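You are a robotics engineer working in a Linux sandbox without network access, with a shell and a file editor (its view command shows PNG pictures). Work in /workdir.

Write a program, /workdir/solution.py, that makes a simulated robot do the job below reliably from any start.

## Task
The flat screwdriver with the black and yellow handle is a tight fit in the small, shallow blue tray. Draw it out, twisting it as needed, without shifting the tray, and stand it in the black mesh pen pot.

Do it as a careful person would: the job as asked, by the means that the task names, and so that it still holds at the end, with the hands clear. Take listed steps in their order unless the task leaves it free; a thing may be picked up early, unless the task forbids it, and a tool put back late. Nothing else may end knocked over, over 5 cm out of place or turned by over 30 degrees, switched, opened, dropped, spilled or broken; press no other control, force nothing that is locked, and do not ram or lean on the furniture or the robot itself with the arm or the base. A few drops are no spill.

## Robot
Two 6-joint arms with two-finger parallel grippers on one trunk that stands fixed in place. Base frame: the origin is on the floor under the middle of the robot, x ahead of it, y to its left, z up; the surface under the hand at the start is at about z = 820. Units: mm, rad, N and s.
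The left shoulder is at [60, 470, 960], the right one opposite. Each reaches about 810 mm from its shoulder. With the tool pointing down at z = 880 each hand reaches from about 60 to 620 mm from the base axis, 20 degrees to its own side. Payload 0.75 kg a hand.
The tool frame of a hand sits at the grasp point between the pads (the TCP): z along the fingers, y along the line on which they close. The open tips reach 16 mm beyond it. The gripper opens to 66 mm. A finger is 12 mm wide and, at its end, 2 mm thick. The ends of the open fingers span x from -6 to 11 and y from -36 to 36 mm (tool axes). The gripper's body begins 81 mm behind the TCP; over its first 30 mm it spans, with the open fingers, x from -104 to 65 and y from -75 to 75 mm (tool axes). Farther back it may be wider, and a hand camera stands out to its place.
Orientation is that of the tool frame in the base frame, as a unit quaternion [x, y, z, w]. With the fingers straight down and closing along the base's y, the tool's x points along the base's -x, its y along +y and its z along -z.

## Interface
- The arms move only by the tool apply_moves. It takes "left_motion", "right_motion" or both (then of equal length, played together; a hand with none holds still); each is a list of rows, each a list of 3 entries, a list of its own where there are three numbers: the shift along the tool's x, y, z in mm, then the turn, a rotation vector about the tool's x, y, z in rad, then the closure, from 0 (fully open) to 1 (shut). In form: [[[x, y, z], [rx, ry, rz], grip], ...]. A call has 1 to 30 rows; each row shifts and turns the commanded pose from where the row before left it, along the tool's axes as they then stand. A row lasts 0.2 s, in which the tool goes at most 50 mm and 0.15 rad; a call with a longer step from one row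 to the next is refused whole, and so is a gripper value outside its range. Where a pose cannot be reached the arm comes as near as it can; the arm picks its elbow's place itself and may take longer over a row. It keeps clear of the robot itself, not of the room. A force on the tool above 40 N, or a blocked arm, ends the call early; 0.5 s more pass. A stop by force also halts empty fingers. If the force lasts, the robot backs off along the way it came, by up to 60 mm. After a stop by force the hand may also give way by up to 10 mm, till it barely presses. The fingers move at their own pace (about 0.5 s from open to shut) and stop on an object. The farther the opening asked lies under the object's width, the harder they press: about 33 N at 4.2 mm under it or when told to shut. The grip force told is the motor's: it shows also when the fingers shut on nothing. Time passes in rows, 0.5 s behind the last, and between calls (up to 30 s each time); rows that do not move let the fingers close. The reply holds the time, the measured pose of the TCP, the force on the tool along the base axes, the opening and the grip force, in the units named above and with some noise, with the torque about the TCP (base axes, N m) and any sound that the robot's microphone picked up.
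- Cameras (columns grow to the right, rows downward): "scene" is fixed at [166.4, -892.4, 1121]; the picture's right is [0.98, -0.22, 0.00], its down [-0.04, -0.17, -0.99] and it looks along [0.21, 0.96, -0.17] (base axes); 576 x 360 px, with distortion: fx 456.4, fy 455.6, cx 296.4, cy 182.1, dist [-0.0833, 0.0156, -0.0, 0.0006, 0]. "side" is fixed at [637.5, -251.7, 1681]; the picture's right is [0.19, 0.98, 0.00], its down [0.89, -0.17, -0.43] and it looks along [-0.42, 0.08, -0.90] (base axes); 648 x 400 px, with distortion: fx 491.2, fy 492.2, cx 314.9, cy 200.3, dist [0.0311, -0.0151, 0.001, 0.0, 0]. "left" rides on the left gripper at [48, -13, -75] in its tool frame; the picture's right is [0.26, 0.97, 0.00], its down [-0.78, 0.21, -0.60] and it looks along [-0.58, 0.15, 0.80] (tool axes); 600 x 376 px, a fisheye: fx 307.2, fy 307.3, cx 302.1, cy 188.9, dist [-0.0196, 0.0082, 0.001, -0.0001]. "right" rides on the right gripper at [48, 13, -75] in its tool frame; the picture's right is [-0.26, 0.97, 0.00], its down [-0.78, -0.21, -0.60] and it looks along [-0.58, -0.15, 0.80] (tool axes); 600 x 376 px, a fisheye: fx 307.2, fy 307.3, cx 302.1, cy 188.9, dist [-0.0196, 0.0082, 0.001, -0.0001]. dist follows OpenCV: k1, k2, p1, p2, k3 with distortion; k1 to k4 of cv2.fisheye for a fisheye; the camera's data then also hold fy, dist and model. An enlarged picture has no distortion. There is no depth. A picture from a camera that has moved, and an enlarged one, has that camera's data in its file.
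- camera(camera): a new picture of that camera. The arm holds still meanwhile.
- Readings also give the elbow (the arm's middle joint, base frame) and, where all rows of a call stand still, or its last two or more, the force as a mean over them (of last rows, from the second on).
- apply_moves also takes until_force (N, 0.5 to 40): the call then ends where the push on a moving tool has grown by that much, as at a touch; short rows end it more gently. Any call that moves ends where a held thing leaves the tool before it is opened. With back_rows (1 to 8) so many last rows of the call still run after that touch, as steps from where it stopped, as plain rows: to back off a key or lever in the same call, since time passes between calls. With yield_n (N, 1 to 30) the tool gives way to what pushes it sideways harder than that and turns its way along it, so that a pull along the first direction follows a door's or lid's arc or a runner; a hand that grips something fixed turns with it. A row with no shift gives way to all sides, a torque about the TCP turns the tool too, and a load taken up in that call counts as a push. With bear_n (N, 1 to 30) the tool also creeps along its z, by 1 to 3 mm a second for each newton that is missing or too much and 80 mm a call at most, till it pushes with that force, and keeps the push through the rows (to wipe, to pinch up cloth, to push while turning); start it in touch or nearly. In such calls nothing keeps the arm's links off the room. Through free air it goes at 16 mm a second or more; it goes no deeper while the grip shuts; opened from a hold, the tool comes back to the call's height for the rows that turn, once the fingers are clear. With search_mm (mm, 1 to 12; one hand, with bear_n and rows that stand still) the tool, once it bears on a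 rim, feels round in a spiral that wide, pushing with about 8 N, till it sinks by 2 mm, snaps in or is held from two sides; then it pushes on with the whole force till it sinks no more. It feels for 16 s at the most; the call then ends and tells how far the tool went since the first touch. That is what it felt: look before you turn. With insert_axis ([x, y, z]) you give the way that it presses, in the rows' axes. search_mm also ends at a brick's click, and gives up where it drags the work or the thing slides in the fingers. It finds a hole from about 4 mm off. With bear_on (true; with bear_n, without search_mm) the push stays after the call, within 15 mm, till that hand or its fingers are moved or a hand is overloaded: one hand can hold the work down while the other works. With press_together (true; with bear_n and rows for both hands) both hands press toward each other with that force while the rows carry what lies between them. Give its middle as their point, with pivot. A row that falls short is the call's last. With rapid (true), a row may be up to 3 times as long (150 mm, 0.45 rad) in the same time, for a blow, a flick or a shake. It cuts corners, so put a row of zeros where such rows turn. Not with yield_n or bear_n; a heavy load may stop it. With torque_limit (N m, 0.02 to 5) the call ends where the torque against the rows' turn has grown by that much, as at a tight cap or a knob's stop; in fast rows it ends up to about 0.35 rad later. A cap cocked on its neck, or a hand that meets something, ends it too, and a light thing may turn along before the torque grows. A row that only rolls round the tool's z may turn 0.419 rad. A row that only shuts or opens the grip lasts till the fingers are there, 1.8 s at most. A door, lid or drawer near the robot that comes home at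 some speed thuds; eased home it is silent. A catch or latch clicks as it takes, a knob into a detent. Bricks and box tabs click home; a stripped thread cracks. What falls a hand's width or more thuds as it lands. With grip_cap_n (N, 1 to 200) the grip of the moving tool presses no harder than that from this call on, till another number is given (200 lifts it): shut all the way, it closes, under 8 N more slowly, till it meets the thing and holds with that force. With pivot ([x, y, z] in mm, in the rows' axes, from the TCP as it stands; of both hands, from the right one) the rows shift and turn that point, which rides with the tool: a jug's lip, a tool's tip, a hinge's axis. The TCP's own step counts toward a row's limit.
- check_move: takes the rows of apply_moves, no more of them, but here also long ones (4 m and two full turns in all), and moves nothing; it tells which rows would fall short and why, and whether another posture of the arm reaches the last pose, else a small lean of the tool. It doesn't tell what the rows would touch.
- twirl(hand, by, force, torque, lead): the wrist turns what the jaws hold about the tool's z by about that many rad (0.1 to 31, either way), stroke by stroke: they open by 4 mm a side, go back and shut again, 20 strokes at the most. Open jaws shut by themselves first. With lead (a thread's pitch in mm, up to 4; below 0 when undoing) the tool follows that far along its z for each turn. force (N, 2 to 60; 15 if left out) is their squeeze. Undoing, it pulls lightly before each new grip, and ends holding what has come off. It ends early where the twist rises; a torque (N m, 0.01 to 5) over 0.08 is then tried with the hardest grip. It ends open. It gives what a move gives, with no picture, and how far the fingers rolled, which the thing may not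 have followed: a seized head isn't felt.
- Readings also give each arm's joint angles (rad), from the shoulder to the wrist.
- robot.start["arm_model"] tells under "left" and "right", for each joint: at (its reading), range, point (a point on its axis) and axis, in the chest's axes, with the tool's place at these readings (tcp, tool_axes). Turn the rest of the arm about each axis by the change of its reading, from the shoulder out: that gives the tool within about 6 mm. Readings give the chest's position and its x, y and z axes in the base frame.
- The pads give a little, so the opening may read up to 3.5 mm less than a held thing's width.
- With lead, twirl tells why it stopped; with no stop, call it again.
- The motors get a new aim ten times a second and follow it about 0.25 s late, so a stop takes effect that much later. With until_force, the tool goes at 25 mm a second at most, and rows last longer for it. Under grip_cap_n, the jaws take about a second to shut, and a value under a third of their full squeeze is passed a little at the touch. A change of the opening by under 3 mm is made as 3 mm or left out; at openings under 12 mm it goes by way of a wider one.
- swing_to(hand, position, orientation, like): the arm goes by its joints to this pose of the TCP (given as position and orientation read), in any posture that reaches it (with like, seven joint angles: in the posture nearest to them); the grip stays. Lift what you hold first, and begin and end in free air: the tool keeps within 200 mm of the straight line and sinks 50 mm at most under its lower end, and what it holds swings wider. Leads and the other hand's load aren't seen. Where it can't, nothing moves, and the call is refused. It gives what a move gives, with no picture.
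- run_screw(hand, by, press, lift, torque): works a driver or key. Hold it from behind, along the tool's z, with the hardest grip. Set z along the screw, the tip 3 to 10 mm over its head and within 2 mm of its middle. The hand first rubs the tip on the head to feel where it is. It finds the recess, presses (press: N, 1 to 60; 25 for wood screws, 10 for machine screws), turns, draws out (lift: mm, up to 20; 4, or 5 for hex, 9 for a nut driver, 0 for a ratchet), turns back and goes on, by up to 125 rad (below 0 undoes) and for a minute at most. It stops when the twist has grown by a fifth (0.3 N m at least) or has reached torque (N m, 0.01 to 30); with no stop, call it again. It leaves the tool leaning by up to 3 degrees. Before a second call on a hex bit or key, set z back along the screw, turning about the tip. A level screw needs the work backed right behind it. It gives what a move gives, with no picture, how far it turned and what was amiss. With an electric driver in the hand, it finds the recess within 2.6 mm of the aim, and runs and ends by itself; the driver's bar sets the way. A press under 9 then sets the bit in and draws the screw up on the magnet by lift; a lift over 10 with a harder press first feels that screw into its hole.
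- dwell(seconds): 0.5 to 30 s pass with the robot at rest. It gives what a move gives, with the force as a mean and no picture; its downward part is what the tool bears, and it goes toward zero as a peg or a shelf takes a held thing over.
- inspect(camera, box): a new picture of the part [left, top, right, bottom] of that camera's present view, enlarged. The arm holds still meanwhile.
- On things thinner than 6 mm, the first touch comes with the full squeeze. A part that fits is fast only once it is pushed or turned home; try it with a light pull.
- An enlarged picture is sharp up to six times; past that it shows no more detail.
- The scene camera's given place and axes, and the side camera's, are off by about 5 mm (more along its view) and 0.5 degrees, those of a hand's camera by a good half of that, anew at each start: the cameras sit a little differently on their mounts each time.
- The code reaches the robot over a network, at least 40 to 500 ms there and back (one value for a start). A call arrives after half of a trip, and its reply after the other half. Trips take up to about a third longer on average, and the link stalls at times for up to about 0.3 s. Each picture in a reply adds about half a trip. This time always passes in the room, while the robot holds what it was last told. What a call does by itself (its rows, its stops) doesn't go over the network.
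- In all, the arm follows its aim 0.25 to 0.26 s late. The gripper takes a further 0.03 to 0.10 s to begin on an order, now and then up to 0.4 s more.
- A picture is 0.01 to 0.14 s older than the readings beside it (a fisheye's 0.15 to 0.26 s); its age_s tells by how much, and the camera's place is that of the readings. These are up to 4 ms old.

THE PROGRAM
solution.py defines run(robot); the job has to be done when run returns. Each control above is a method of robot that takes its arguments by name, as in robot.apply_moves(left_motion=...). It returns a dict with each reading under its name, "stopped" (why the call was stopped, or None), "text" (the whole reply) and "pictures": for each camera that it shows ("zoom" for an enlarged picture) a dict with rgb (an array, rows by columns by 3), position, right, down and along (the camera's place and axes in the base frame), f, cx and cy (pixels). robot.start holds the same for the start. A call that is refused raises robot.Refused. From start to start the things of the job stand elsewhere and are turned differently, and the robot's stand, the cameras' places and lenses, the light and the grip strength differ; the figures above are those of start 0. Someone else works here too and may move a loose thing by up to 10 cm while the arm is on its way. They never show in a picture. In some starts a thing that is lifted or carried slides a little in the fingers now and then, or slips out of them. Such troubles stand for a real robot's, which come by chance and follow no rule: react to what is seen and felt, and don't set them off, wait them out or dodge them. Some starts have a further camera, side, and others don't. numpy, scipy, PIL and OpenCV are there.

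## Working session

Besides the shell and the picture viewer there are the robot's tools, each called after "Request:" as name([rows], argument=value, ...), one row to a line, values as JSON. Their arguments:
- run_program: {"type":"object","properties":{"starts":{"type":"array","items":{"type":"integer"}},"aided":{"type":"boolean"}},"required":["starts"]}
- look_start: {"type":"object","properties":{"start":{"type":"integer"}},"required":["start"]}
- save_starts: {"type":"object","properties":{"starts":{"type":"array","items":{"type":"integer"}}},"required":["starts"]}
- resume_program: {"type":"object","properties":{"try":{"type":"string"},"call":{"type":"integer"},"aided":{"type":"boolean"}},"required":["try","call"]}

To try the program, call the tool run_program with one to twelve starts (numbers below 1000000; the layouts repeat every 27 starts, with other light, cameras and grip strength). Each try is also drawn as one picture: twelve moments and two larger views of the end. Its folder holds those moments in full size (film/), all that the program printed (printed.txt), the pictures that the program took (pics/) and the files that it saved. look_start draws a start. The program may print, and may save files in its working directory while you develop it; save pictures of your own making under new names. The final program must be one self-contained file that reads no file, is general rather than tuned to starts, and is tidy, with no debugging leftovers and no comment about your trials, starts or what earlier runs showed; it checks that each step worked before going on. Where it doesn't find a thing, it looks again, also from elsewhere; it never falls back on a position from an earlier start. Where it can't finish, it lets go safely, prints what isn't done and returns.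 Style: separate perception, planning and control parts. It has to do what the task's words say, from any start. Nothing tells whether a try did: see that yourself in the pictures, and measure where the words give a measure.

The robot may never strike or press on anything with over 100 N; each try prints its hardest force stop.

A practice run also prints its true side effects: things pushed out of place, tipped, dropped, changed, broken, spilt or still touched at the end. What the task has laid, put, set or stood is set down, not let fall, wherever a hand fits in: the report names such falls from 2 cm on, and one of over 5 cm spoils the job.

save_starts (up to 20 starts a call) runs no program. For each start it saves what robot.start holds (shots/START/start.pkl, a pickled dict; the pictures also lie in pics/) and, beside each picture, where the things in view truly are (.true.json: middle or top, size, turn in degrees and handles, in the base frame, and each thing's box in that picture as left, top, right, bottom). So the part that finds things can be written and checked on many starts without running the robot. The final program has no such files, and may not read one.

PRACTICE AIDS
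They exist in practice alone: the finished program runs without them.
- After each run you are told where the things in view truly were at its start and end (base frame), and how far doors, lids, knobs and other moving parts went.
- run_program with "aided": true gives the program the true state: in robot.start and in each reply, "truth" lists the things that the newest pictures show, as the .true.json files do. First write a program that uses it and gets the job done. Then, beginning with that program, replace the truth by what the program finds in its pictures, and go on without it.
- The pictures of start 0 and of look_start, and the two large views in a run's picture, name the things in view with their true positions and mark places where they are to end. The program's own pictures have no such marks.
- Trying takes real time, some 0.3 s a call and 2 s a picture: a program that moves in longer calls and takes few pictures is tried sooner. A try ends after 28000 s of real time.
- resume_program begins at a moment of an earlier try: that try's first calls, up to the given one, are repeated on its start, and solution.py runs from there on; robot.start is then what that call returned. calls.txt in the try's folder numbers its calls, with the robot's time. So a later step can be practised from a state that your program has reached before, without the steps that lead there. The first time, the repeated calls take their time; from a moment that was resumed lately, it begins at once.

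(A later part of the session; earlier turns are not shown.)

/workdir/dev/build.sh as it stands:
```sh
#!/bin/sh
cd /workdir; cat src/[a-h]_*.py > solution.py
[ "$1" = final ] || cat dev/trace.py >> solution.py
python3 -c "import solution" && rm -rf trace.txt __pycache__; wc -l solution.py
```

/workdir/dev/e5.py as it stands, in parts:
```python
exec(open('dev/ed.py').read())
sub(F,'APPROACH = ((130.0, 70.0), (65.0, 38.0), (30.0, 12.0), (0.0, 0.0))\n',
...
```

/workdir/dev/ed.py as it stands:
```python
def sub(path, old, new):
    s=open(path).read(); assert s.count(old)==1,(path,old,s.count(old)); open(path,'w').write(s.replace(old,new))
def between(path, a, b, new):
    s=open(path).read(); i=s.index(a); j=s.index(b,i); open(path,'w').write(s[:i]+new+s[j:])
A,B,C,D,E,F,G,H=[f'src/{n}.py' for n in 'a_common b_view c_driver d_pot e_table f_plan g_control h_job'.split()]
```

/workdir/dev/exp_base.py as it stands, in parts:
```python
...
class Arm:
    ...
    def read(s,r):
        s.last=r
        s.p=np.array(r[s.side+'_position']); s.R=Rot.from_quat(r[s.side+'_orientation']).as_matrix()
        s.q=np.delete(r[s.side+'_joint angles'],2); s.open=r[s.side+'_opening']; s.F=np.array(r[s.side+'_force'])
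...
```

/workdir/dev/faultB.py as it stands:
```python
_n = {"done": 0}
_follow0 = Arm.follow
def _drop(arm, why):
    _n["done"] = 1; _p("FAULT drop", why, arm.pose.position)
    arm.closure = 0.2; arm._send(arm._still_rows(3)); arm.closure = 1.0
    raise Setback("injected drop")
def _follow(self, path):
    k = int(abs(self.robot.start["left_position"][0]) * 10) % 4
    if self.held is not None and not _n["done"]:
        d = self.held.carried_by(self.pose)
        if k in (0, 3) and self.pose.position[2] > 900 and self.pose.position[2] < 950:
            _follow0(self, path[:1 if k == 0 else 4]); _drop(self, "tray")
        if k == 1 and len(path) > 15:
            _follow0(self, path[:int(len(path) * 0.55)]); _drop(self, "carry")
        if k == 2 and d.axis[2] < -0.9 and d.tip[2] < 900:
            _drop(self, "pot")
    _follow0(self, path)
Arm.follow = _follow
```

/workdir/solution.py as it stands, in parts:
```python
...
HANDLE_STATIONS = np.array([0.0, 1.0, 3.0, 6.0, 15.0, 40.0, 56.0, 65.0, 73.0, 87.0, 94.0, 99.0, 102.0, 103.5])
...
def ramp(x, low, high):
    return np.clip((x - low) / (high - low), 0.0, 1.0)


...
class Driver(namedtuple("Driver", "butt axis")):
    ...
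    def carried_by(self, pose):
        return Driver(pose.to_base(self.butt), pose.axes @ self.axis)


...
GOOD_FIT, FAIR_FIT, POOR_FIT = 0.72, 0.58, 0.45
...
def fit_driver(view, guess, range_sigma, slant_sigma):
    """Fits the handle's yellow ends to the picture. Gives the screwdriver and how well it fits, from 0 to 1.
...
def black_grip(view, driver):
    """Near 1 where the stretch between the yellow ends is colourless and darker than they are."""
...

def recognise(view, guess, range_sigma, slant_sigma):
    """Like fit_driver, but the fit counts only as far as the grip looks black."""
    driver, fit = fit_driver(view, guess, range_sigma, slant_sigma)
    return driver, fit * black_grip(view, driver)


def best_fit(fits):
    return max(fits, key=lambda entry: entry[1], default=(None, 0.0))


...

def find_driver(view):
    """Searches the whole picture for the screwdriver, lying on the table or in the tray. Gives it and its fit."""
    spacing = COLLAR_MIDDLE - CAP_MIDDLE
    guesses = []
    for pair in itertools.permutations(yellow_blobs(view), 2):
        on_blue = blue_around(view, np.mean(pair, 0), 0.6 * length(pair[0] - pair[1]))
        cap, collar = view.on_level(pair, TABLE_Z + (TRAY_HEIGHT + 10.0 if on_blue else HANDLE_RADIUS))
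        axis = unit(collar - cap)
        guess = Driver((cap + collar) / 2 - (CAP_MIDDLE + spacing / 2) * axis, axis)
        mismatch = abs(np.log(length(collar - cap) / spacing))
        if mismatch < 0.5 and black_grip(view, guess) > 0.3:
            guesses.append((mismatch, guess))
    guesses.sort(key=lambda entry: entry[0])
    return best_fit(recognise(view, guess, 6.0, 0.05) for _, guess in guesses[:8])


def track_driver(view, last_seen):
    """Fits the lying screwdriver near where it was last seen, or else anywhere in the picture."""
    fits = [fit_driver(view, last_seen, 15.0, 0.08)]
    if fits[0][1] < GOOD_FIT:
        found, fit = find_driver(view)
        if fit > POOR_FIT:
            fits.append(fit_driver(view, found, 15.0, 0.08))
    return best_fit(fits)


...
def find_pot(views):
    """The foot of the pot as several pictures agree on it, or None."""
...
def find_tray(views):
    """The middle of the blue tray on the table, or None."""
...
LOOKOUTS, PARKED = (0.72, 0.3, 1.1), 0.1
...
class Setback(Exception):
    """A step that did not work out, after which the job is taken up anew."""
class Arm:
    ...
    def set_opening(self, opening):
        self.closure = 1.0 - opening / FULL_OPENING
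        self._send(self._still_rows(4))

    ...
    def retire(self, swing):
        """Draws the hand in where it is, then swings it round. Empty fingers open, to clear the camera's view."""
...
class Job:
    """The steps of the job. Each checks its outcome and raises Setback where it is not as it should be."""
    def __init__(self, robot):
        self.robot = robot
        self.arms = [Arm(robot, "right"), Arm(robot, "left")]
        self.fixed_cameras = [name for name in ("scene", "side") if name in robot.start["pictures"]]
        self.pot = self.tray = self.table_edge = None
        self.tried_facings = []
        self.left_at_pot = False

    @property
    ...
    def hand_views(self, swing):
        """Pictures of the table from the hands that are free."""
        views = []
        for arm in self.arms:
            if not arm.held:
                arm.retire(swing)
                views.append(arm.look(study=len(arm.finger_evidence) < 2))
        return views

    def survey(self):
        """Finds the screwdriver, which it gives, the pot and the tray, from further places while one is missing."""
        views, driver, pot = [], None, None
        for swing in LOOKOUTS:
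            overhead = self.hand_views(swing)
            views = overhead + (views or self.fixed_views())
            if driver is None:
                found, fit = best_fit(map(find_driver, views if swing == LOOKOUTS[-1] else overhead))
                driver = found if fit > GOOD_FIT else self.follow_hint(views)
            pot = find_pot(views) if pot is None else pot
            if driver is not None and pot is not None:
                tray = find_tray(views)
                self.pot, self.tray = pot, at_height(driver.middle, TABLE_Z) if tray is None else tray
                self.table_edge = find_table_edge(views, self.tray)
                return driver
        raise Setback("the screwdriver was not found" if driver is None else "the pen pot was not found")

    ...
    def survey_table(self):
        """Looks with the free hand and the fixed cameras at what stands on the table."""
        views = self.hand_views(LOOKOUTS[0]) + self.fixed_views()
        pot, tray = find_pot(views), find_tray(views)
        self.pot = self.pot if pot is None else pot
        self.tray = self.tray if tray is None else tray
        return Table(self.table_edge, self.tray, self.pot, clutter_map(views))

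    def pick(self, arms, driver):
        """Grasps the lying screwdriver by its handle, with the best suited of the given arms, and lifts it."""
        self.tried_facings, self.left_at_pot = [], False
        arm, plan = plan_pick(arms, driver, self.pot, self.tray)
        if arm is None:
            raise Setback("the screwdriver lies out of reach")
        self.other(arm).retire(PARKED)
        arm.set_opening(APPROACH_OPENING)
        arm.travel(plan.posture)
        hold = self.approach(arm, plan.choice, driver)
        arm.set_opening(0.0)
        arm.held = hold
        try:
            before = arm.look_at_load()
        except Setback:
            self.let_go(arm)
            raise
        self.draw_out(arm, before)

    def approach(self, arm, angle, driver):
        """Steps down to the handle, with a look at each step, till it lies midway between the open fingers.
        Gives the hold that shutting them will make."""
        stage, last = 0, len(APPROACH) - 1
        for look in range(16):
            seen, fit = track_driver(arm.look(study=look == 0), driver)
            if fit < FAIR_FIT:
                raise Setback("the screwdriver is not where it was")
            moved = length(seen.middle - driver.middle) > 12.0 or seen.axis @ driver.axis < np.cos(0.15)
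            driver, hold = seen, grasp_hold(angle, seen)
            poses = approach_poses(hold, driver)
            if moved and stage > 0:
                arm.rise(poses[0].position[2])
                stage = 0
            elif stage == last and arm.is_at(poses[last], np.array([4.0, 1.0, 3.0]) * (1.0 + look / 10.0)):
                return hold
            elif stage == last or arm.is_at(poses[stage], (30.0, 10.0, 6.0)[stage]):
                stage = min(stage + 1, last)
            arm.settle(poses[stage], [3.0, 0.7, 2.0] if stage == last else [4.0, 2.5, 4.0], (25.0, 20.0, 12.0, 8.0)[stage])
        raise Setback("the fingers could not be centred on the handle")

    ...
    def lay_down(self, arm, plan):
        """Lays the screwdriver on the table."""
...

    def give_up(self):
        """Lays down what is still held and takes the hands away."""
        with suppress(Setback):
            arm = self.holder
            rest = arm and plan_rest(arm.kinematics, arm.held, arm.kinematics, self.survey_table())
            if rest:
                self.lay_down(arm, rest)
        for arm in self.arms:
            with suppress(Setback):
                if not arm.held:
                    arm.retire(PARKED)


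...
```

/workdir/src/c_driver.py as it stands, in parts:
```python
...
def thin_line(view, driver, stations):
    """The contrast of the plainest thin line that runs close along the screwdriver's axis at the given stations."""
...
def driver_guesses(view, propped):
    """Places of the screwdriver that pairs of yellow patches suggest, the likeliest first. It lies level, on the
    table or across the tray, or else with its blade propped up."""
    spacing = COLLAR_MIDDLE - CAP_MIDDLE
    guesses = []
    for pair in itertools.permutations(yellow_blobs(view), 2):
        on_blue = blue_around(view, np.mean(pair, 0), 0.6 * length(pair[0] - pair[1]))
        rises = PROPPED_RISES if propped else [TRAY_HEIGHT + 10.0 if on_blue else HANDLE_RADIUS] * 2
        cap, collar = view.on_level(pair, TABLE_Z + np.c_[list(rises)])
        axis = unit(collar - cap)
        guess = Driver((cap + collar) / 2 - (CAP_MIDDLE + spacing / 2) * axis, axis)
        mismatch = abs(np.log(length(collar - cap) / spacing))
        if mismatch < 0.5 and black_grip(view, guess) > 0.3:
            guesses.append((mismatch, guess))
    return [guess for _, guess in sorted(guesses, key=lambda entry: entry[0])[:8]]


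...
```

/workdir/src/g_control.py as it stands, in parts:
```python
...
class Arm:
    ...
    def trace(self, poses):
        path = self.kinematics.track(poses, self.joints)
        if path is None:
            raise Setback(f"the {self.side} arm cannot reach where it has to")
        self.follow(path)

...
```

```bash
cd /workdir && cat > dev/e6.py <<'EOF'
exec(open('dev/ed.py').read())
between(C,'def recognise(','def best_fit(','''def right_way_round(view, driver):
    """1, or less where the blade shows at the end that is taken for the butt."""
    beyond = np.linspace(12.0, 85.0, 12)
    reversal = thin_line(view, driver, -beyond) - thin_line(view, driver, HANDLE_STATIONS[-1] + beyond)
    return 1.0 - 0.4 * ramp(reversal, 0.3, 0.7)


def recognise(view, guess, range_sigma, slant_sigma):
    """Like fit_driver, but the fit counts only as far as the grip looks black."""
    driver, fit = fit_driver(view, guess, range_sigma, slant_sigma)
    return driver, fit * black_grip(view, driver)


''')
between(C,'def find_driver(view):','def track_driver(','''def find_driver(view):
    """Searches the whole picture for the lying screwdriver. Gives it and its fit."""
    fits = []
    for propped in (False, True):
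        for guess in driver_guesses(view, propped):
            driver, fit = recognise(view, guess, 6.0, 0.05)
            fits.append((driver, fit * right_way_round(view, driver)))
        if best_fit(fits)[1] > GOOD_FIT:
            break
    return best_fit(fits)


''')
sub(C,'TABLE_Z + np.c_[list(rises)]','TABLE_Z + np.reshape(rises, (2, 1))')
sub(H,'''            if fit < FAIR_FIT:
                raise Setback("the screwdriver is not where it was")
''','''            if fit < FAIR_FIT or seen.axis @ driver.axis < np.cos(0.8):
                raise Setback("the screwdriver does not lie as it did")
''')
EOF
python3 dev/e6.py && python3 dev/t11.py drop | cut -c1-70 && python3 dev/t9.py && dev/build.sh && cat dev/faultB.py >> solution.py && python3 -c "import solution" && rm -rf trace.txt __pycache__
```

```text
018_start5 126_left fit 0.59 dyaw    2 slant  -3 dpos [  0.7 -16.6   1
018_start5 120_right fit 0.48 dyaw   15 slant   0 dpos [-25.  -32.4  -
018_start5 128_side fit 0.85 dyaw    3 slant -10 dpos [-2.3 -7.2 -7.2]
018_start5 127_scene fit 0.64 dyaw    1 slant  -2 dpos [-7.9 -5.5  2.8
018_start5 139_right fit 0.47 dyaw   15 slant   0 dpos [-22.4 -31.9  -
018_start5 145_left fit 0.57 dyaw    2 slant  -3 dpos [  0.6 -16.    2
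018_start10 055_right fit 0.69 dyaw    3 slant  20 dpos [ 1.4 14.6 -0.
018_start10 060_scene fit 0.84 dyaw    3 slant  10 dpos [27.7 -9.4 22.
018_start10 061_side fit 0.74 dyaw   -0 slant  17 dpos [-4.5  5.4 12.3
018_start10 065_right None
018_start10 074_right None
018_start10 084_right fit 0.69 dyaw    3 slant  20 dpos [ 2.7 15.1 -1.
018_start10 092_right fit 0.74 dyaw    3 slant  19 dpos [ 1.  14.7  0.
018_start10 099_right fit 0.64 dyaw    1 slant  17 dpos [ 2.7  4.2 -9.
018_start10 102_right fit 0.67 dyaw    1 slant  17 dpos [ 2.3  4.5 -8.
018_start10 107_right fit 0.67 dyaw    2 slant  16 dpos [-0.2  2.5 -6.
018_start10 111_right fit 0.69 dyaw    2 slant  17 dpos [-2.3  2.7 -1.
016_start10 061_scene fit 0.82 dyaw    3 slant   8 dpos [ 23.5 -11.6  
016_start10 062_side fit 0.73 dyaw    3 slant  12 dpos [-7.8  0.1 -0.8
016_start15 058_right None
016_start15 054_side fit 0.74 dyaw    3 slant  21 dpos [ 3.7 -2.4 11.7
016_start25 059_side fit 0.75 dyaw   -4 slant  15 dpos [  6.7  -4.7 -3
450 -220 [('r', 0.35), ('r', 0.35), ('r', 0.35), ('r', 0.35), ('r', 0.5)]
450 -170 [('r', 0.35), ('r', 0.35), ('r', 0.35), ('r', 0.35), ('r', 0.5)]
500 -220 [('r', 0.35), ('r', 0.35), ('r', 0.35), ('r', 0.35), ('r', 0.5)]
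500 -170 [('r', 0.35), ('r', 0.35), ('r', 0.35), ('r', 0.35), ('r', 0.5)]
550 -220 [('r', 0.35), ('r', 0.35), ('r', 0.35), ('r', 0.35), ('r', 0.5)]
550 -170 [('r', 0.35), ('r', 0.35), ('r', 0.35), ('r', 0.35), ('r', 0.5)]
1 ('right', Plan(comfort=np.float64(0.1707415872505198), posture=array([ 0.5,  0.5,  1.1, -0. ,  1.6,  1.6]), choice=3.491592653589793))
  rest right Plan(comfort=0.18, posture=array([ 1. ,  0.3,  1.4, -0.1,  1.7,  2.8]), choice=Driver(butt=array([ 265., -200.,  836.]), axis=array([0.2, 1. , 0. ]))) 0.9
  rest left Plan(comfort=0.18, posture=array([ 1. ,  0.2,  1.6,  0.3,  1.1, -0.8]), choice=Driver(butt=array([245.,   0., 836.]), axis=array([ 0.2, -1. ,  0. ]))) 1.7
10 ('right', Plan(comfort=np.float64(0.13842722126070472), posture=array([ 0.4,  0.6,  1. ,  0.1,  1.6, -1.8]), choice=0.0))
  rest right Plan(comfort=0.18, posture=array([0.9, 0.2, 1.5, 0.1, 1.6, 0.3]), choice=Driver(butt=array([ 245., -200.,  836.]), axis=array([0.8, 0.6, 0. ]))) 0.9
  rest left Plan(comfort=0.18, posture=array([1.1, 0.3, 1.5, 0.1, 1.2, 2.5]), choice=Driver(butt=array([245.,   0., 836.]), axis=array([ 0.2, -1. ,  0. ]))) 1.7
15 ('right', Plan(comfort=np.float64(0.12741678070911866), posture=array([0.7, 0.6, 1. , 0. , 1.6, 1. ]), choice=3.491592653589793))
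  rest right Plan(comfort=0.18, posture=array([ 0.6,  0. ,  1.8,  0.3,  1.4, -2. ]), choice=Driver(butt=array([ 245., -200.,  836.]), axis=array([ 0.8, -0.6,  0. ]))) 0.9
  rest left Plan(comfort=0.18, posture=array([ 1. ,  0.2,  1.6,  0.3,  1.1, -0.8]), choice=Driver(butt=array([245.,   0., 836.]), axis=array([ 0.2, -1. ,  0. ]))) 1.8
25 None
map: yaw across, place down
[330, -100, 836] r+ r+ r+ l+ l+ l+ r+ r+ r+ r+ r+ r+ r+ r+ r+ r+ r+ r+ 
[300, 60, 836] l+ l+ l+ l+ l+ l+ l+ l+ l+ l+ l+ l+ r+ r+ r+ r+ r+ l+ 
[450, -220, 848] r+ r+ r- r+ r+ r+ r+ r+ r+ r+ r+ r+ r+ r+ r+ r+ r+ r+ 
[420, -250, 848] r+ r+ r+ r+ r+ r+ r+ r+ r+ r+ r+ r+ r+ r+ r+ r+ r+ r+ 
[500, -250, 848] r+ r- r- r- r+ r+ r+ r+ r+ r+ r+ r+ r+ r+ r+ r+ r+ r+ 
[480, -100, 836] r- r- r- r- r- r- r- r+ r+ r+ r+ r+ r+ r+ r+ r+ r- r- 
[450, 50, 836] l- l- r- l+ l+ l+ l+ l+ l+ l+ l+ r+ r+ r+ r+ l- l- l- 
[550, -170, 848] r- r- r- r- r- r-  . r+ r+ r+ r+ r+ r+ r+ r+  . r- r- 
[400, 200, 836] l+ l+ l+ l+ l+ l+ l+ l+ l+ l+ l+ l+ l+ l+ l+ l+ l- l+ 
1295 solution.py
```

Request:
run_program(starts=[10,1,15,25,2,12,7,22])

```text
start 10: the program ran to its end; ended at 342 s after 232 calls; force stops 0; side effects: none; picture: runs/019_start10/film.png
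truly, at the start (base frame, mm): flat screwdriver middle [493.0, -217.0, 880.0], turned 35.0 degrees; desk pen pot top [456.0, -46.0, 824.0], turned -104.0 degrees; parts tray middle [500.0, -220.0, 845.0], turned 0.0 degrees; pen pot middle [456.0, -46.0, 869.0], turned -104.0 degrees; film roll middle [590.0, -480.0, 990.0], turned 0.0 degrees; tape roll middle [610.0, -80.0, 844.0], turned 0.0 degrees
truly, at the end (base frame, mm): flat screwdriver middle [482.0, -42.0, 922.0], turned -179.0 degrees; desk pen pot top [452.0, -46.0, 824.0], turned -104.0 degrees; parts tray middle [499.0, -220.0, 845.0], turned 0.0 degrees; film roll middle [590.0, -480.0, 990.0], turned 0.0 degrees
Setback: injected drop.
Setback: the right arm was stopped: stopped in row 2 (right hand): the held thing left the tool; the commanded pose is now the measured one.
Setback: the screwdriver does not lie as it did.
Done: the screwdriver stands in the pen pot.

start 1: the program ran to its end; ended at 231 s after 167 calls; force stops 0; side effects: kept flat screwdriver is still touched; kept flat screwdriver was dropped, not set down; picture: runs/019_start1/film.png
truly, at the start (base frame, mm): flat screwdriver middle [443.0, -217.0, 880.0], turned 35.0 degrees; desk pen pot top [341.0, 37.0, 824.0], turned 38.0 degrees; parts tray middle [450.0, -220.0, 845.0], turned 0.0 degrees; pen pot middle [341.0, 37.0, 869.0], turned 38.0 degrees; tape roll middle [560.0, -80.0, 844.0], turned 0.0 degrees; film roll middle [540.0, -480.0, 990.0], turned 0.0 degrees; tea box middle [720.0, 100.0, 855.0], turned 70.0 degrees; soap box middle [650.0, 300.0, 850.0], turned 80.0 degrees
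truly, at the end (base frame, mm): flat screwdriver middle [447.0, -195.0, 1035.0], turned 102.0 degrees; desk pen pot top [341.0, 37.0, 824.0], turned 38.0 degrees; parts tray middle [464.0, -235.0, 845.0], turned -7.0 degrees; film roll middle [540.0, -480.0, 990.0], turned 0.0 degrees; tape roll middle [560.0, -80.0, 844.0], turned 0.0 degrees; pen pot middle [341.0, 37.0, 869.0], turned 38.0 degrees; earbud box middle [600.0, 550.0, 875.0], turned 100.0 degrees
Setback: injected drop.
Setback: the right arm was stopped: stopped in row 7 (right hand): the held thing left the tool; the commanded pose is now the measured one.
Setback: there is no free place to lay the screwdriver down.
Setback: there is no free place to lay the screwdriver down.
Setback: there is no free place to lay the screwdriver down.
Setback: there is no free place to lay the screwdriver down.
Not done: the screwdriver does not stand in the pen pot.

start 15: the program ran to its end; ended at 244 s after 173 calls; force stops 0; side effects: none; picture: runs/019_start15/film.png
truly, at the start (base frame, mm): flat screwdriver middle [493.0, -167.0, 880.0], turned 35.0 degrees; desk pen pot top [425.0, -11.0, 824.0], turned -39.0 degrees; parts tray middle [500.0, -170.0, 845.0], turned 0.0 degrees; pen pot middle [425.0, -11.0, 869.0], turned -39.0 degrees; tape roll middle [610.0, -30.0, 844.0], turned 0.0 degrees; film roll middle [590.0, -430.0, 990.0], turned 0.0 degrees
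truly, at the end (base frame, mm): flat screwdriver middle [453.0, -4.0, 922.0], turned -174.0 degrees; desk pen pot top [424.0, -11.0, 824.0], turned -40.0 degrees; parts tray middle [498.0, -170.0, 845.0], turned 0.0 degrees; film roll middle [590.0, -430.0, 990.0], turned 0.0 degrees
Setback: injected drop.
Done: the screwdriver stands in the pen pot.

start 25: the program ran to its end; ended at 240 s after 172 calls; force stops 0; side effects: none; picture: runs/019_start25/film.png
truly, at the start (base frame, mm): flat screwdriver middle [443.0, -167.0, 880.0], turned 35.0 degrees; desk pen pot top [350.0, 80.0, 824.0], turned -69.0 degrees; parts tray middle [450.0, -170.0, 845.0], turned 0.0 degrees; pen pot middle [350.0, 80.0, 869.0], turned -69.0 degrees; tape roll middle [560.0, -30.0, 844.0], turned 0.0 degrees; film roll middle [540.0, -430.0, 990.0], turned 0.0 degrees; tea box middle [720.0, 150.0, 855.0], turned 70.0 degrees; soap box middle [650.0, 350.0, 850.0], turned 80.0 degrees
truly, at the end (base frame, mm): flat screwdriver middle [551.0, -94.0, 835.0], turned 155.0 degrees; desk pen pot top [350.0, 80.0, 824.0], turned -69.0 degrees; parts tray middle [450.0, -171.0, 845.0], turned 0.0 degrees; film roll middle [540.0, -430.0, 990.0], turned 0.0 degrees; earbud box middle [600.0, 600.0, 875.0], turned 100.0 degrees
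Setback: injected drop.
Setback: the screwdriver lies out of reach.
Setback: the screwdriver lies out of reach.
Setback: the screwdriver lies out of reach.
Setback: the screwdriver lies out of reach.
Not done: the screwdriver does not stand in the pen pot.

start 2: the program ran to its end; ended at 357 s after 236 calls; force stops 0; side effects: none; picture: runs/019_start2/film.png
truly, at the start (base frame, mm): flat screwdriver middle [543.0, -117.0, 880.0], turned 35.0 degrees; desk pen pot top [562.0, 270.0, 824.0], turned -54.0 degrees; parts tray middle [550.0, -120.0, 845.0], turned 0.0 degrees; pen pot middle [562.0, 270.0, 869.0], turned -54.0 degrees; soap box middle [600.0, -760.0, 850.0], turned 5.0 degrees; tape roll middle [660.0, 20.0, 844.0], turned 0.0 degrees; tea box middle [630.0, -900.0, 855.0], turned -20.0 degrees; film roll middle [640.0, -380.0, 990.0], turned 0.0 degrees; soap box middle [750.0, 400.0, 850.0], turned 80.0 degrees
truly, at the end (base frame, mm): flat screwdriver middle [591.0, 274.0, 922.0], turned -159.0 degrees; desk pen pot top [560.0, 269.0, 824.0], turned -54.0 degrees; parts tray middle [550.0, -120.0, 845.0], turned 0.0 degrees; film roll middle [640.0, -380.0, 990.0], turned 0.0 degrees
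Setback: injected drop.
Setback: the left arm was stopped: stopped in row 7 (left hand): the held thing left the tool; the commanded pose is now the measured one.
Done: the screwdriver stands in the pen pot.

start 12: the program ran to its end; ended at 216 s after 170 calls; force stops 0; side effects: none; picture: runs/019_start12/film.png
truly, at the start (base frame, mm): flat screwdriver middle [443.0, -217.0, 880.0], turned 35.0 degrees; desk pen pot top [503.0, 185.0, 824.0], turned -32.0 degrees; parts tray middle [450.0, -220.0, 845.0], turned 0.0 degrees; pen pot middle [503.0, 185.0, 869.0], turned -32.0 degrees; tape roll middle [560.0, -80.0, 844.0], turned 0.0 degrees; film roll middle [540.0, -480.0, 990.0], turned 0.0 degrees; soap box middle [650.0, 300.0, 850.0], turned 80.0 degrees; tea box middle [720.0, 100.0, 855.0], turned 70.0 degrees
truly, at the end (base frame, mm): flat screwdriver middle [531.0, 185.0, 922.0], turned 166.0 degrees; desk pen pot top [500.0, 186.0, 824.0], turned -32.0 degrees; parts tray middle [450.0, -220.0, 845.0], turned 0.0 degrees; film roll middle [540.0, -480.0, 990.0], turned 0.0 degrees; pen pot middle [500.0, 186.0, 869.0], turned -32.0 degrees
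Setback: injected drop.
Done: the screwdriver stands in the pen pot.

start 7: the program ran to its end; ended at 177 s after 134 calls; force stops 0; side effects: none; picture: runs/019_start7/film.png
truly, at the start (base frame, mm): flat screwdriver middle [493.0, -167.0, 880.0], turned 35.0 degrees; desk pen pot top [428.0, 120.0, 824.0], turned 29.0 degrees; parts tray middle [500.0, -170.0, 845.0], turned 0.0 degrees; pen pot middle [428.0, 120.0, 869.0], turned 29.0 degrees; soap box middle [550.0, -810.0, 850.0], turned 5.0 degrees; tape roll middle [610.0, -30.0, 844.0], turned 0.0 degrees; tea box middle [580.0, -950.0, 855.0], turned -20.0 degrees; film roll middle [590.0, -430.0, 990.0], turned 0.0 degrees
truly, at the end (base frame, mm): flat screwdriver middle [443.0, 143.0, 922.0], turned -136.0 degrees; desk pen pot top [424.0, 120.0, 824.0], turned 29.0 degrees; parts tray middle [500.0, -169.0, 845.0], turned 0.0 degrees; film roll middle [590.0, -430.0, 990.0], turned 0.0 degrees; pen pot middle [424.0, 120.0, 869.0], turned 29.0 degrees
Setback: injected drop.
Done: the screwdriver stands in the pen pot.

start 22: the program ran to its end; ended at 226 s after 167 calls; force stops 0; side effects: none; picture: runs/019_start22/film.png
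truly, at the start (base frame, mm): flat screwdriver middle [493.0, -217.0, 880.0], turned 35.0 degrees; desk pen pot top [520.0, 191.0, 824.0], turned -162.0 degrees; parts tray middle [500.0, -220.0, 845.0], turned 0.0 degrees; pen pot middle [520.0, 191.0, 869.0], turned -162.0 degrees; tape roll middle [610.0, -80.0, 844.0], turned 0.0 degrees; film roll middle [590.0, -480.0, 990.0], turned 0.0 degrees
truly, at the end (base frame, mm): flat screwdriver middle [549.0, 185.0, 922.0], turned 157.0 degrees; desk pen pot top [519.0, 192.0, 824.0], turned -163.0 degrees; parts tray middle [499.0, -220.0, 845.0], turned 0.0 degrees; film roll middle [590.0, -480.0, 990.0], turned 0.0 degrees; pen pot middle [519.0, 192.0, 869.0], turned -163.0 degrees
Setback: injected drop.
Done: the screwdriver stands in the pen pot.
```

```bash
cd /workdir && awk '/FAULT/{f=1} f' runs/019_start1/trace.txt | grep -E "==|!!|fit |held|find_pot|find_tray|edge|touch|along|find_driver \(" | cut -c1-150 | head -70; echo; awk '/FAULT/{f=1} f' runs/019_start10/trace.txt | grep -E "==|!!|fit |held|find_tray|along" | cut -c1-150 | head -48
```

```text
!! stand injected drop
!! deliver injected drop
== recover []
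== confirm []
== survey []
  find_driver (array([ 451. , -230.7,  836.3]), array([115.3,  21.3])) 0.72
  find_pot [324.1  48.3 820. ]
  find_tray [ 456. -228.  820.]
  edge 200.0
== pick ['', '']
  fit (array([ 458.2, -245.6,  849.2]), array([107.5,  16. ])) 0.83
  fit (array([ 455.9, -243.3,  844.1]), array([108.3,  19.3])) 0.78
  fit (array([ 460.4, -243.1,  846.1]), array([108.6,  19.9])) 0.78
  fit (array([ 463. , -244.8,  850.6]), array([107.6,  16.8])) 0.81
  fit (array([ 462.6, -245.4,  850.6]), array([107.4,  16.3])) 0.83
  fit (array([ 463.7, -246. ,  852.4]), array([106.4,  14.7])) 0.72
  find_driver (array([ 463.9, -245.5,  851.7]), array([106.9,  15.8])) 0.74
  fit (array([ 463.7, -246. ,  852.4]), array([106.4,  14.6])) 0.72
  fit (array([ 464. , -245.9,  852.5]), array([106.2,  14.3])) 0.72
  held s 55.0 [-0.2 -0.   1.6] [-1.  -8.4] open 31.9
== draw_out ['right', '']
!! draw_out the right arm was stopped: stopped in row 7 (right hand): the held thing left the tool; the commanded pose is now the measured one
!! pick the right arm was stopped: stopped in row 7 (right hand): the held thing left the tool; the commanded pose is now the measured one
== recover []
== survey []
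  find_driver (array([ 443.2, -233.5,  837.9]), array([108.3,  17.6])) 0.82
  find_pot [324.3  48.3 820. ]
  find_tray [ 456. -228.  820.]
  edge 200.0
== pick ['', '']
  fit (array([ 450.9, -245.3,  849.8]), array([106.2,  16.5])) 0.86
  fit (array([ 449.1, -245.2,  849. ]), array([105.9,  16.1])) 0.86
  fit (array([ 453.7, -245.1,  850.4]), array([106. ,  16.3])) 0.85
  fit (array([ 456.2, -245. ,  851.5]), array([105.7,  15.7])) 0.79
  fit (array([ 457.6, -245.2,  851.4]), array([105.8,  16.4])) 0.83
  fit (array([ 457.5, -244.8,  851.9]), array([105.6,  16.1])) 0.83
  held s 50.9 [-0.8  0.7  4.4] [  0.4 -10. ] open 32.3
== draw_out ['right', '']
  fit (array([ 455.3, -248.3,  877.8]), array([105.4,  13.9])) 0.77
  held s 51.0 [-0.6  0.7  3.9] [ 0.1 -8.5] open 32.3
  along False 0.76
  fit (array([ 457. , -248.3, 1000.8]), array([105.7,  13.8])) 0.78
  held s 51.1 [-0.6  0.6  4. ] [ 0.4 -8.3] open 32.3
== deliver ['right']
== survey_table []
  find_pot [324.4  48.3 820. ]
  find_tray [ 400. -208.  820.]
!! deliver there is no free place to lay the screwdriver down
== recover []
== deliver ['right']
== survey_table []
  find_pot [324.5  48.3 820. ]
  find_tray [ 400. -208.  820.]
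!! deliver there is no free place to lay the screwdriver down
== recover []
== deliver ['right']
== survey_table []
  find_pot [324.6  48.3 820. ]
  find_tray [ 400.  -210.7  820. ]
!! deliver there is no free place to lay the screwdriver down
== recover []
== deliver ['right']
== survey_table []
  find_pot [324.7  48.2 820. ]
  find_tray [ 400.6 -208.   820. ]
!! deliver there is no free place to lay the screwdriver down
== recover []
== give_up []
== survey_table []
  find_pot [324.6  48.3 820. ]

!! stand injected drop
!! deliver injected drop
== recover []
== confirm []
== survey []
  find_tray [ 500. -216.  820.]
== pick ['', '']
  fit (array([ 508.7, -203.3,  857.8]), array([105.2,  23.5])) 0.83
  fit (array([ 508.7, -202.8,  858.2]), array([105.2,  23.7])) 0.82
  fit (array([ 508.3, -204. ,  858.3]), array([105.2,  25.9])) 0.8
  fit (array([ 507.4, -204.7,  858.9]), array([104.5,  23.6])) 0.72
  fit (array([ 507.3, -205.8,  860. ]), array([104. ,  21.9])) 0.7
  fit (array([ 507. , -205. ,  858.3]), array([105.1,  25.2])) 0.74
  fit (array([ 508. , -204.4,  858. ]), array([105.7,  25.8])) 0.76
  held s 51.8 [-0.7 -0.4  4.5] [ 1.3 -8.5] open 31.3
== draw_out ['right', '']
  fit (array([ 507. , -205.4,  867.2]), array([104.,  23.])) 0.67
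  fit (array([ 483.4, -139.8,  859.5]), array([107.7,  47.1])) 0.0
  fit (array([ 507.1, -204.2,  866.1]), array([104.7,  24.5])) 0.71
  fit (array([ 506.8, -206.1,  867.9]), array([103.6,  21.6])) 0.69
  fit (array([ 498.4, -158.9,  837.2]), array([110.8,  54.7])) 0.0
  fit (array([ 506.9, -205.6,  867.4]), array([103.9,  22.4])) 0.69
  fit (array([ 507.1, -204.6,  866.4]), array([104.6,  24.6])) 0.68
  fit (array([ 485.7, -152.6,  875.7]), array([104.3,  51.3])) 0.0
  fit (array([ 507.3, -203.4,  865.2]), array([105.3,  26. ])) 0.71
  held s 56.1 [-2.5 -0.8 18.2] [ 0.8 -7.9] open 31.0
  along False 0.76
  fit (array([ 499.7, -207.5,  994.1]), array([103.4,  22. ])) 0.66
  fit (array([ 490.8, -169.6,  967.2]), array([102.3,  55.5])) 0.0
  fit (array([ 499.8, -207.1,  993.8]), array([103.7,  22.4])) 0.69
  fit (array([ 499.6, -208.1,  994.8]), array([103.1,  20.8])) 0.68
  fit (array([ 499.7, -207.7,  994.4]), array([103.4,  21.5])) 0.67
  fit (array([ 499.7, -207.7,  994.4]), array([103.3,  21.4])) 0.68
  fit (array([ 499.8, -206.9,  993.6]), array([103.8,  23. ])) 0.68
  fit (array([ 475.5, -146.3,  983.2]), array([105.1,  49.2])) 0.0
  fit (array([ 499.9, -206.3,  992.8]), array([104.2,  24.1])) 0.68
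  held s 55.6 [-1.9 -0.6 19.2] [-0.3 -5.8] open 30.7
== deliver ['right']
== survey_table []
  find_tray [ 520. -212.  820.]
== lay_down ['right', (np.float64(0.06), Driver(butt=array([281., -20., 836.]), axis=array([0.8, 0.6, 0. ])))]
  fit (array([300.1, -32.6, 991.2]), array([34.2, -0.4])) 0.74
  held s 56.0 [-1.5 -0.7 19.9] [-0.6 -4.4] open 30.4
  fit (array([316.2,  -3.4, 896.3]), array([34.7, -0. ])) 0.74
  held s 55.7 [-1.5 -0.6 19.6] [-0.5 -4.3] open 30.4
!! lay_down the right arm was stopped: stopped in row 2 (right hand): the held thing left the tool; the commanded pose is now the measured one
!! deliver the right arm was stopped: stopped in row 2 (right hand): the held thing left the tool; the commanded pose is now the measured one
== recover []
```

View /workdir/runs/019_start1/film.png

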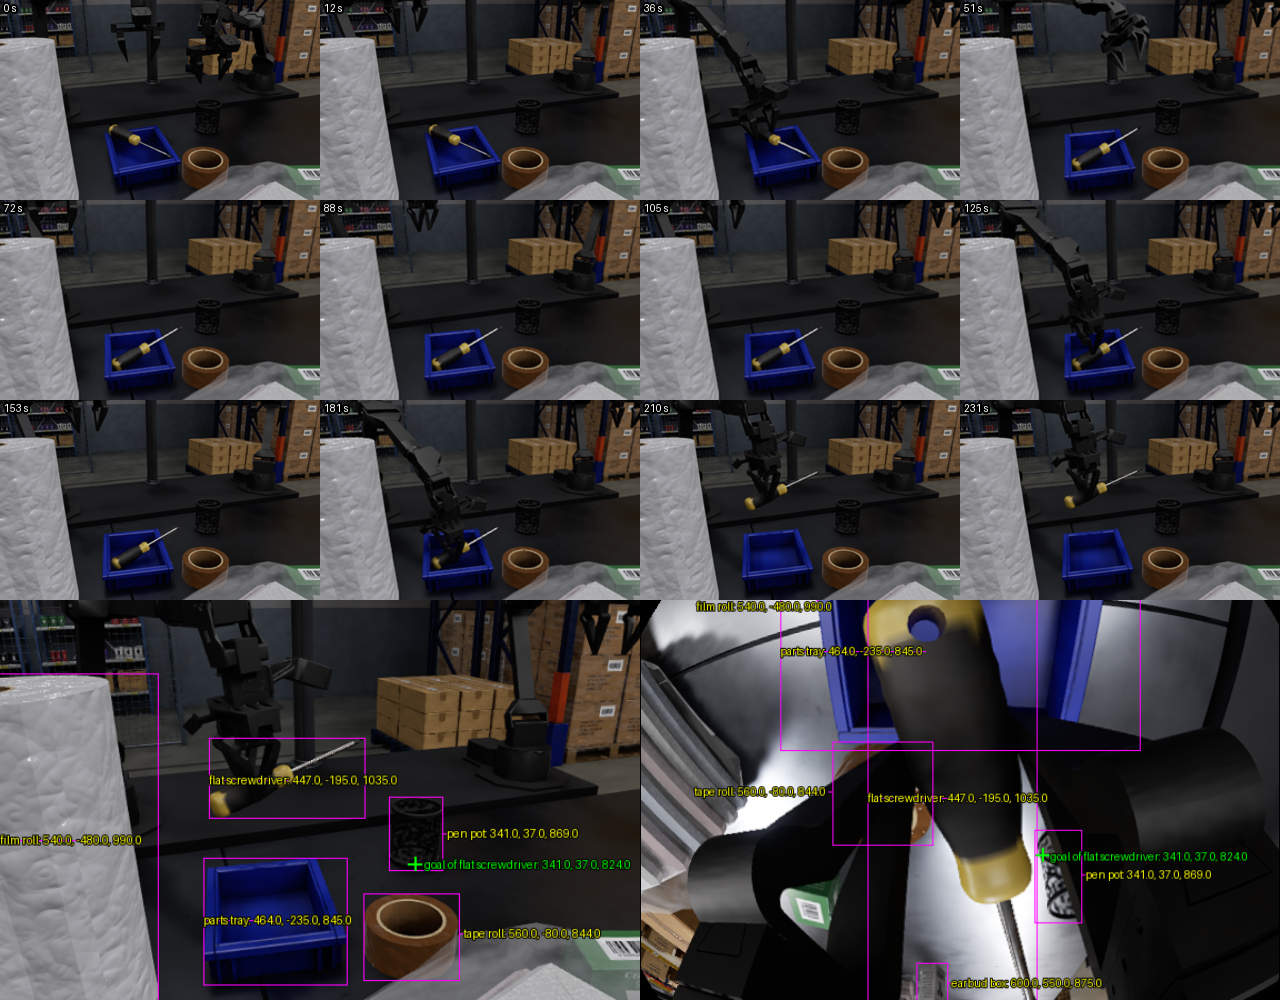

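```bash
cd /workdir && python3 - <<'EOF'
import glob,re,numpy as np
np.set_printoptions(precision=0,suppress=True,linewidth=220)
for f in sorted(glob.glob('runs/01[0-5]_start*/trace.txt')):
    t=open(f).read()
    H=[[float(m.group(1))]+[float(x) for x in m.group(2).split()]+[float(x) for x in m.group(3).split()] for m in re.finditer(r'held s (\S+) \[(.*?)\] \[(.*?)\]',t)]
    if not H: continue
    H=np.array(H); T=[np.array(m.split(),float)[:2] for m in re.findall(r'find_tray \[(.*?)\]',t)]
    flag = H[:,3].max()>9 or np.ptp(H[:,5])>10 or np.ptp(H[:,0])>8
    if flag or len(T)>1: print(f[5:-10],'z max %.0f'%H[:,3].max(),'ang %.0f..%.0f'%(H[:,5].min(),H[:,5].max()),'s %.0f..%.0f'%(H[:,0].min(),H[:,0].max()),'tray',[x-T[0] for x in T[1:]],'*' if flag else '')
EOF
```

```text
010_start12 z max 4 ang 19..20 s 52..53 tray [array([0., 8.])] 
011_start1 z max 5 ang 20..36 s 53..78 tray [array([0., 0.]), array([-0.,  0.]), array([-4.,  0.]), array([-4.,  0.]), array([-4.,  0.]), array([-2.,  0.]), array([-4.,  0.]), array([-4.,  0.]), array([-1.,  0.]), array([0., 0.]), array([-4.,  0.]), array([0., 0.])] *
011_start14 z max 5 ang 19..21 s 50..51 tray [array([12.,  0.])] 
011_start17 z max 5 ang 19..20 s 51..53 tray [array([-6., 16.])] 
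011_start2 z max 6 ang 19..22 s 51..58 tray [array([ 0., 16.]), array([  0., -12.])] 
012_start11 z max 7 ang 20..21 s 50..55 tray [array([4., 8.])] 
012_start13 z max 4 ang 19..21 s 51..53 tray [array([ 0., 36.])] 
012_start21 z max 6 ang 19..20 s 52..55 tray [array([8., 0.])] 
012_start22 z max 4 ang 19..20 s 50..52 tray [array([ 8., 12.])] 
012_start5 z max 5 ang 19..20 s 51..54 tray [array([ 8., 20.])] 
013_start1 z max 4 ang 19..31 s 47..48 tray [] *
013_start101 z max 7 ang 19..31 s 51..55 tray [array([21., -8.]), array([2., 0.]), array([ 9., -8.]), array([  1., -12.])] *
013_start28 z max 3 ang 20..28 s 54..63 tray [] *
013_start29 z max 6 ang 19..26 s 50..57 tray [array([ 5., 36.])] 
013_start40 z max 6 ang 18..20 s 51..52 tray [array([0., 4.])] 
013_start41 z max 6 ang 19..20 s 49..51 tray [array([8., 4.])] 
013_start44 z max 7 ang 19..24 s 51..54 tray [array([-12.,  24.])] 
014_start32 z max 5 ang 19..20 s 50..54 tray [array([36.,  6.])] 
014_start39 z max 5 ang 18..20 s 50..54 tray [array([-8., -8.]), array([-4.,  0.]), array([ -8., -20.])] 
014_start48 z max 4 ang 19..29 s 50..55 tray [array([56., 24.]), array([-4., -4.])] *
014_start49 z max 6 ang 18..23 s 51..54 tray [array([20.,  0.])] 
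014_start67 z max 4 ang 18..20 s 51..53 tray [array([24., 40.])] 
014_start68 z max 5 ang 19..20 s 51..52 tray [array([29., -8.])] 
014_start71 z max 6 ang 18..20 s 52..54 tray [array([-8.,  8.])] 
015_start0 z max 4 ang 18..21 s 49..53 tray [array([ 4., -3.])] 
015_start25 z max 6 ang 19..26 s 53..61 tray [] *
```

```bash
cd /workdir && cat > dev/e7.py <<'EOF'
exec(open('dev/ed.py').read())
sub(H,'''        pot, tray = find_pot(views), find_tray(views)
        self.pot = self.pot if pot is None else pot
        self.tray = self.tray if tray is None else tray
''','''        pot = find_pot(views)
        self.pot = self.pot if pot is None else pot
''')
sub(H,'''            self.tried_facings = []
            raise Setback("there is no free place''','''            self.tried_facings = []
            arm.retire(LOOKOUTS[1])
            raise Setback("there is no free place''')
sub(H,'self.pot = self.tray = self.table_edge = None','self.pot = self.tray = self.table_edge = self.way_back = None')
sub(H,'''        arm.set_opening(0.0)
        arm.held = hold
''','''        self.way_back = plan._replace(choice=hold.carried_by(arm.pose))
        arm.set_opening(0.0)
        arm.held = hold
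''')
between(H,'    def give_up(self):','        for arm in self.arms:\n            with suppress(Setback):\n                if not arm.held:','''    def give_up(self):
        """Lays down what is still held, if need be where it was taken from, and takes the hands away."""
        if arm := self.holder:
            with suppress(Setback):
                rest = plan_rest(arm.kinematics, arm.held, arm.kinematics, self.survey_table())
                self.lay_down(arm, rest or self.way_back)
''')
EOF
python3 dev/e7.py && cat > dev/faultC.py <<'EOF'
# the pot cannot be seen from the loaded hand; in odd cases there is also no free place
_k = {}
_spot0, _rest0 = Job.spot_pot, plan_rest
def _spot(self, arm, reach):
    _k["k"] = int(abs(self.robot.start["left_position"][0]) * 10) % 4
    _spot0(self, arm, reach)
    if _k["k"] == 2 and reach > 50: return _spot0(self, arm, reach)
    return False
Job.spot_pot = _spot
def plan_rest(*a):
    return None if _k.get("k") in (0, 1) else _rest0(*a)
EOF
dev/build.sh && cat dev/faultC.py >> solution.py && python3 -c "import solution" && rm -rf trace.txt __pycache__
```

```text
1295 solution.py
```

Request:
run_program(starts=[0,7,24])

```text
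start 0: the program ran to its end; ended at 661 s after 375 calls; force stops 0; side effects: none; picture: runs/020_start0/film.png
truly, at the start (base frame, mm): flat screwdriver middle [443.0, -217.0, 880.0], turned 35.0 degrees; desk pen pot top [380.0, -60.0, 824.0], turned 89.0 degrees; parts tray middle [450.0, -220.0, 845.0], turned 0.0 degrees; pen pot middle [380.0, -60.0, 869.0], turned 89.0 degrees; film roll middle [540.0, -480.0, 990.0], turned 0.0 degrees; tape roll middle [560.0, -80.0, 844.0], turned 0.0 degrees
truly, at the end (base frame, mm): flat screwdriver middle [446.0, -219.0, 879.0], turned 34.0 degrees; desk pen pot top [380.0, -60.0, 824.0], turned 89.0 degrees; parts tray middle [451.0, -221.0, 845.0], turned 1.0 degrees; film roll middle [540.0, -480.0, 990.0], turned 0.0 degrees; earbud box middle [600.0, 550.0, 875.0], turned 100.0 degrees
Setback: there is no free place to lay the screwdriver down.
Setback: there is no free place to lay the screwdriver down.
Setback: there is no free place to lay the screwdriver down.
Setback: there is no free place to lay the screwdriver down.
Not done: the screwdriver does not stand in the pen pot.

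start 7: the program ran to its end; ended at 954 s after 670 calls; force stops 0; side effects: none; picture: runs/020_start7/film.png
truly, at the start (base frame, mm): flat screwdriver middle [493.0, -167.0, 880.0], turned 35.0 degrees; desk pen pot top [428.0, 120.0, 824.0], turned 29.0 degrees; parts tray middle [500.0, -170.0, 845.0], turned 0.0 degrees; pen pot middle [428.0, 120.0, 869.0], turned 29.0 degrees; soap box middle [550.0, -810.0, 850.0], turned 5.0 degrees; tape roll middle [610.0, -30.0, 844.0], turned 0.0 degrees; tea box middle [580.0, -950.0, 855.0], turned -20.0 degrees; film roll middle [590.0, -430.0, 990.0], turned 0.0 degrees
truly, at the end (base frame, mm): flat screwdriver middle [400.0, -2.0, 835.0], turned -13.0 degrees; desk pen pot top [428.0, 120.0, 824.0], turned 29.0 degrees; parts tray middle [499.0, -170.0, 845.0], turned 0.0 degrees; film roll middle [590.0, -430.0, 990.0], turned 0.0 degrees
Not done: the screwdriver does not stand in the pen pot.

start 24: the program ran to its end; ended at 390 s after 206 calls; force stops 0; side effects: none; picture: runs/020_start24/film.png
truly, at the start (base frame, mm): flat screwdriver middle [443.0, -217.0, 880.0], turned 35.0 degrees; desk pen pot top [409.0, 51.0, 824.0], turned -59.0 degrees; parts tray middle [450.0, -220.0, 845.0], turned 0.0 degrees; pen pot middle [409.0, 51.0, 869.0], turned -59.0 degrees; film roll middle [540.0, -480.0, 990.0], turned 0.0 degrees; tape roll middle [560.0, -80.0, 844.0], turned 0.0 degrees
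truly, at the end (base frame, mm): flat screwdriver middle [326.0, -57.0, 832.0], turned -22.0 degrees; desk pen pot top [410.0, 52.0, 824.0], turned -58.0 degrees; parts tray middle [450.0, -220.0, 845.0], turned 0.0 degrees; film roll middle [540.0, -480.0, 990.0], turned 0.0 degrees; earbud box middle [600.0, 550.0, 875.0], turned 100.0 degrees
Setback: the pen pot is not under the tip.
Setback: the pen pot is not under the tip.
Setback: the pen pot is not under the tip.
Setback: the pen pot is not under the tip.
Not done: the screwdriver does not stand in the pen pot.
```

```bash
cd /workdir && dev/build.sh final && awk 'length>120{print FILENAME": "FNR": "length": "$0}' src/*.py; python3 - <<'EOF'
import ast,re
s=open('solution.py').read(); t=ast.parse(s)
names=set()
for n in ast.walk(t):
    if isinstance(n,(ast.FunctionDef,ast.ClassDef)): names.add(n.name)
for n in t.body:
    if isinstance(n,ast.Assign):
        for x in ast.walk(n.targets[0]):
            if isinstance(x,ast.Name): names.add(x.id)
    if isinstance(n,(ast.Import,ast.ImportFrom)): names|={a.asname or a.name for a in n.names}
print('unused:',[n for n in names if len(re.findall(r'\b'+n+r'\b',s))<2])
print('3+ blank lines:',[s[:m.start()].count('\n') for m in re.finditer(r'\n\n\n\n',s)])
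print('def w/o 2 blanks:',[s[:m.end()].count('\n') for m in re.finditer(r'[^\n]\n{1,2}(def|class) ',s)])
print([l for l in s.splitlines() if '#' in l]); print('open(' in s, [l.strip() for l in s.splitlines() if 'print(' in l])
EOF
python3 -m pyflakes solution.py 2>&1 | head
```

```text
1258 solution.py
src/b_view.py: 109: 121:     """For each of CAMERA_OFFSETS, how well the fingers' outline fits if the camera sits that far off its given place."""
src/c_driver.py: 69: 123:     at_cap = length(pixels - view.project(driver.at(CAP_MIDDLE))) < length(pixels - view.project(driver.at(COLLAR_MIDDLE)))
src/c_driver.py: 117: 121:         if area >= 10 and any(in_work_area(spot) and 60 < area / view.pixels_per_mm(spot) ** 2 < 2000 for spot in spots):
src/d_pot.py: 59: 126:     agreed = ndimage.maximum_filter(votes > 0.9 * votes.max(), 15) & (length(feet - feet.reshape(-1, 3)[votes.argmax()]) < 70)
src/e_table.py: 11: 126:     patches, count = ndimage.label(ndimage.binary_closing((blue * weight).sum(0) > 0.35 * weight.sum(0) + 0.01, iterations=3))
src/f_plan.py: 82: 123:         return max(rated, key=lambda entry: min(entry[0], COMFORTABLE) + 0.01 * np.sign(entry[1][4]), default=(-1.0, None))
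src/f_plan.py: 205: 121:     """How far the hand goes out past the tray's outer side, where things may stand that are taller than it is lifted."""
src/g_control.py: 120: 124:             self.trace([self.kinematics.raised(self.pose, rise) for rise in np.linspace(0.0, gap, int(gap / 15.0) + 2)[1:]])
src/h_job.py: 136: 123:             arm.settle(poses[stage], [3.0, 0.7, 2.0] if stage == last else [4.0, 2.5, 4.0], (25.0, 20.0, 12.0, 8.0)[stage])
unused: ['run']
3+ blank lines: []
def w/o 2 blanks: []
['# The screwdriver, by stations along its axis from the butt: a yellow cap, a black grip, a yellow collar, the blade.', "# The corners of a finger's outline as its hand camera sees it (tool axes, y from the pad's face).", '# ---------------------------------------------------------------- perception', '# ---------------------------------------------------------------- planning', '# ---------------------------------------------------------------- control']
False ['print("Done: the screwdriver stands in the pen pot.")', 'print(f"Setback: {setback}.")', 'print("Not done: the screwdriver does not stand in the pen pot.")']
python3.13: No module named pyflakes
```

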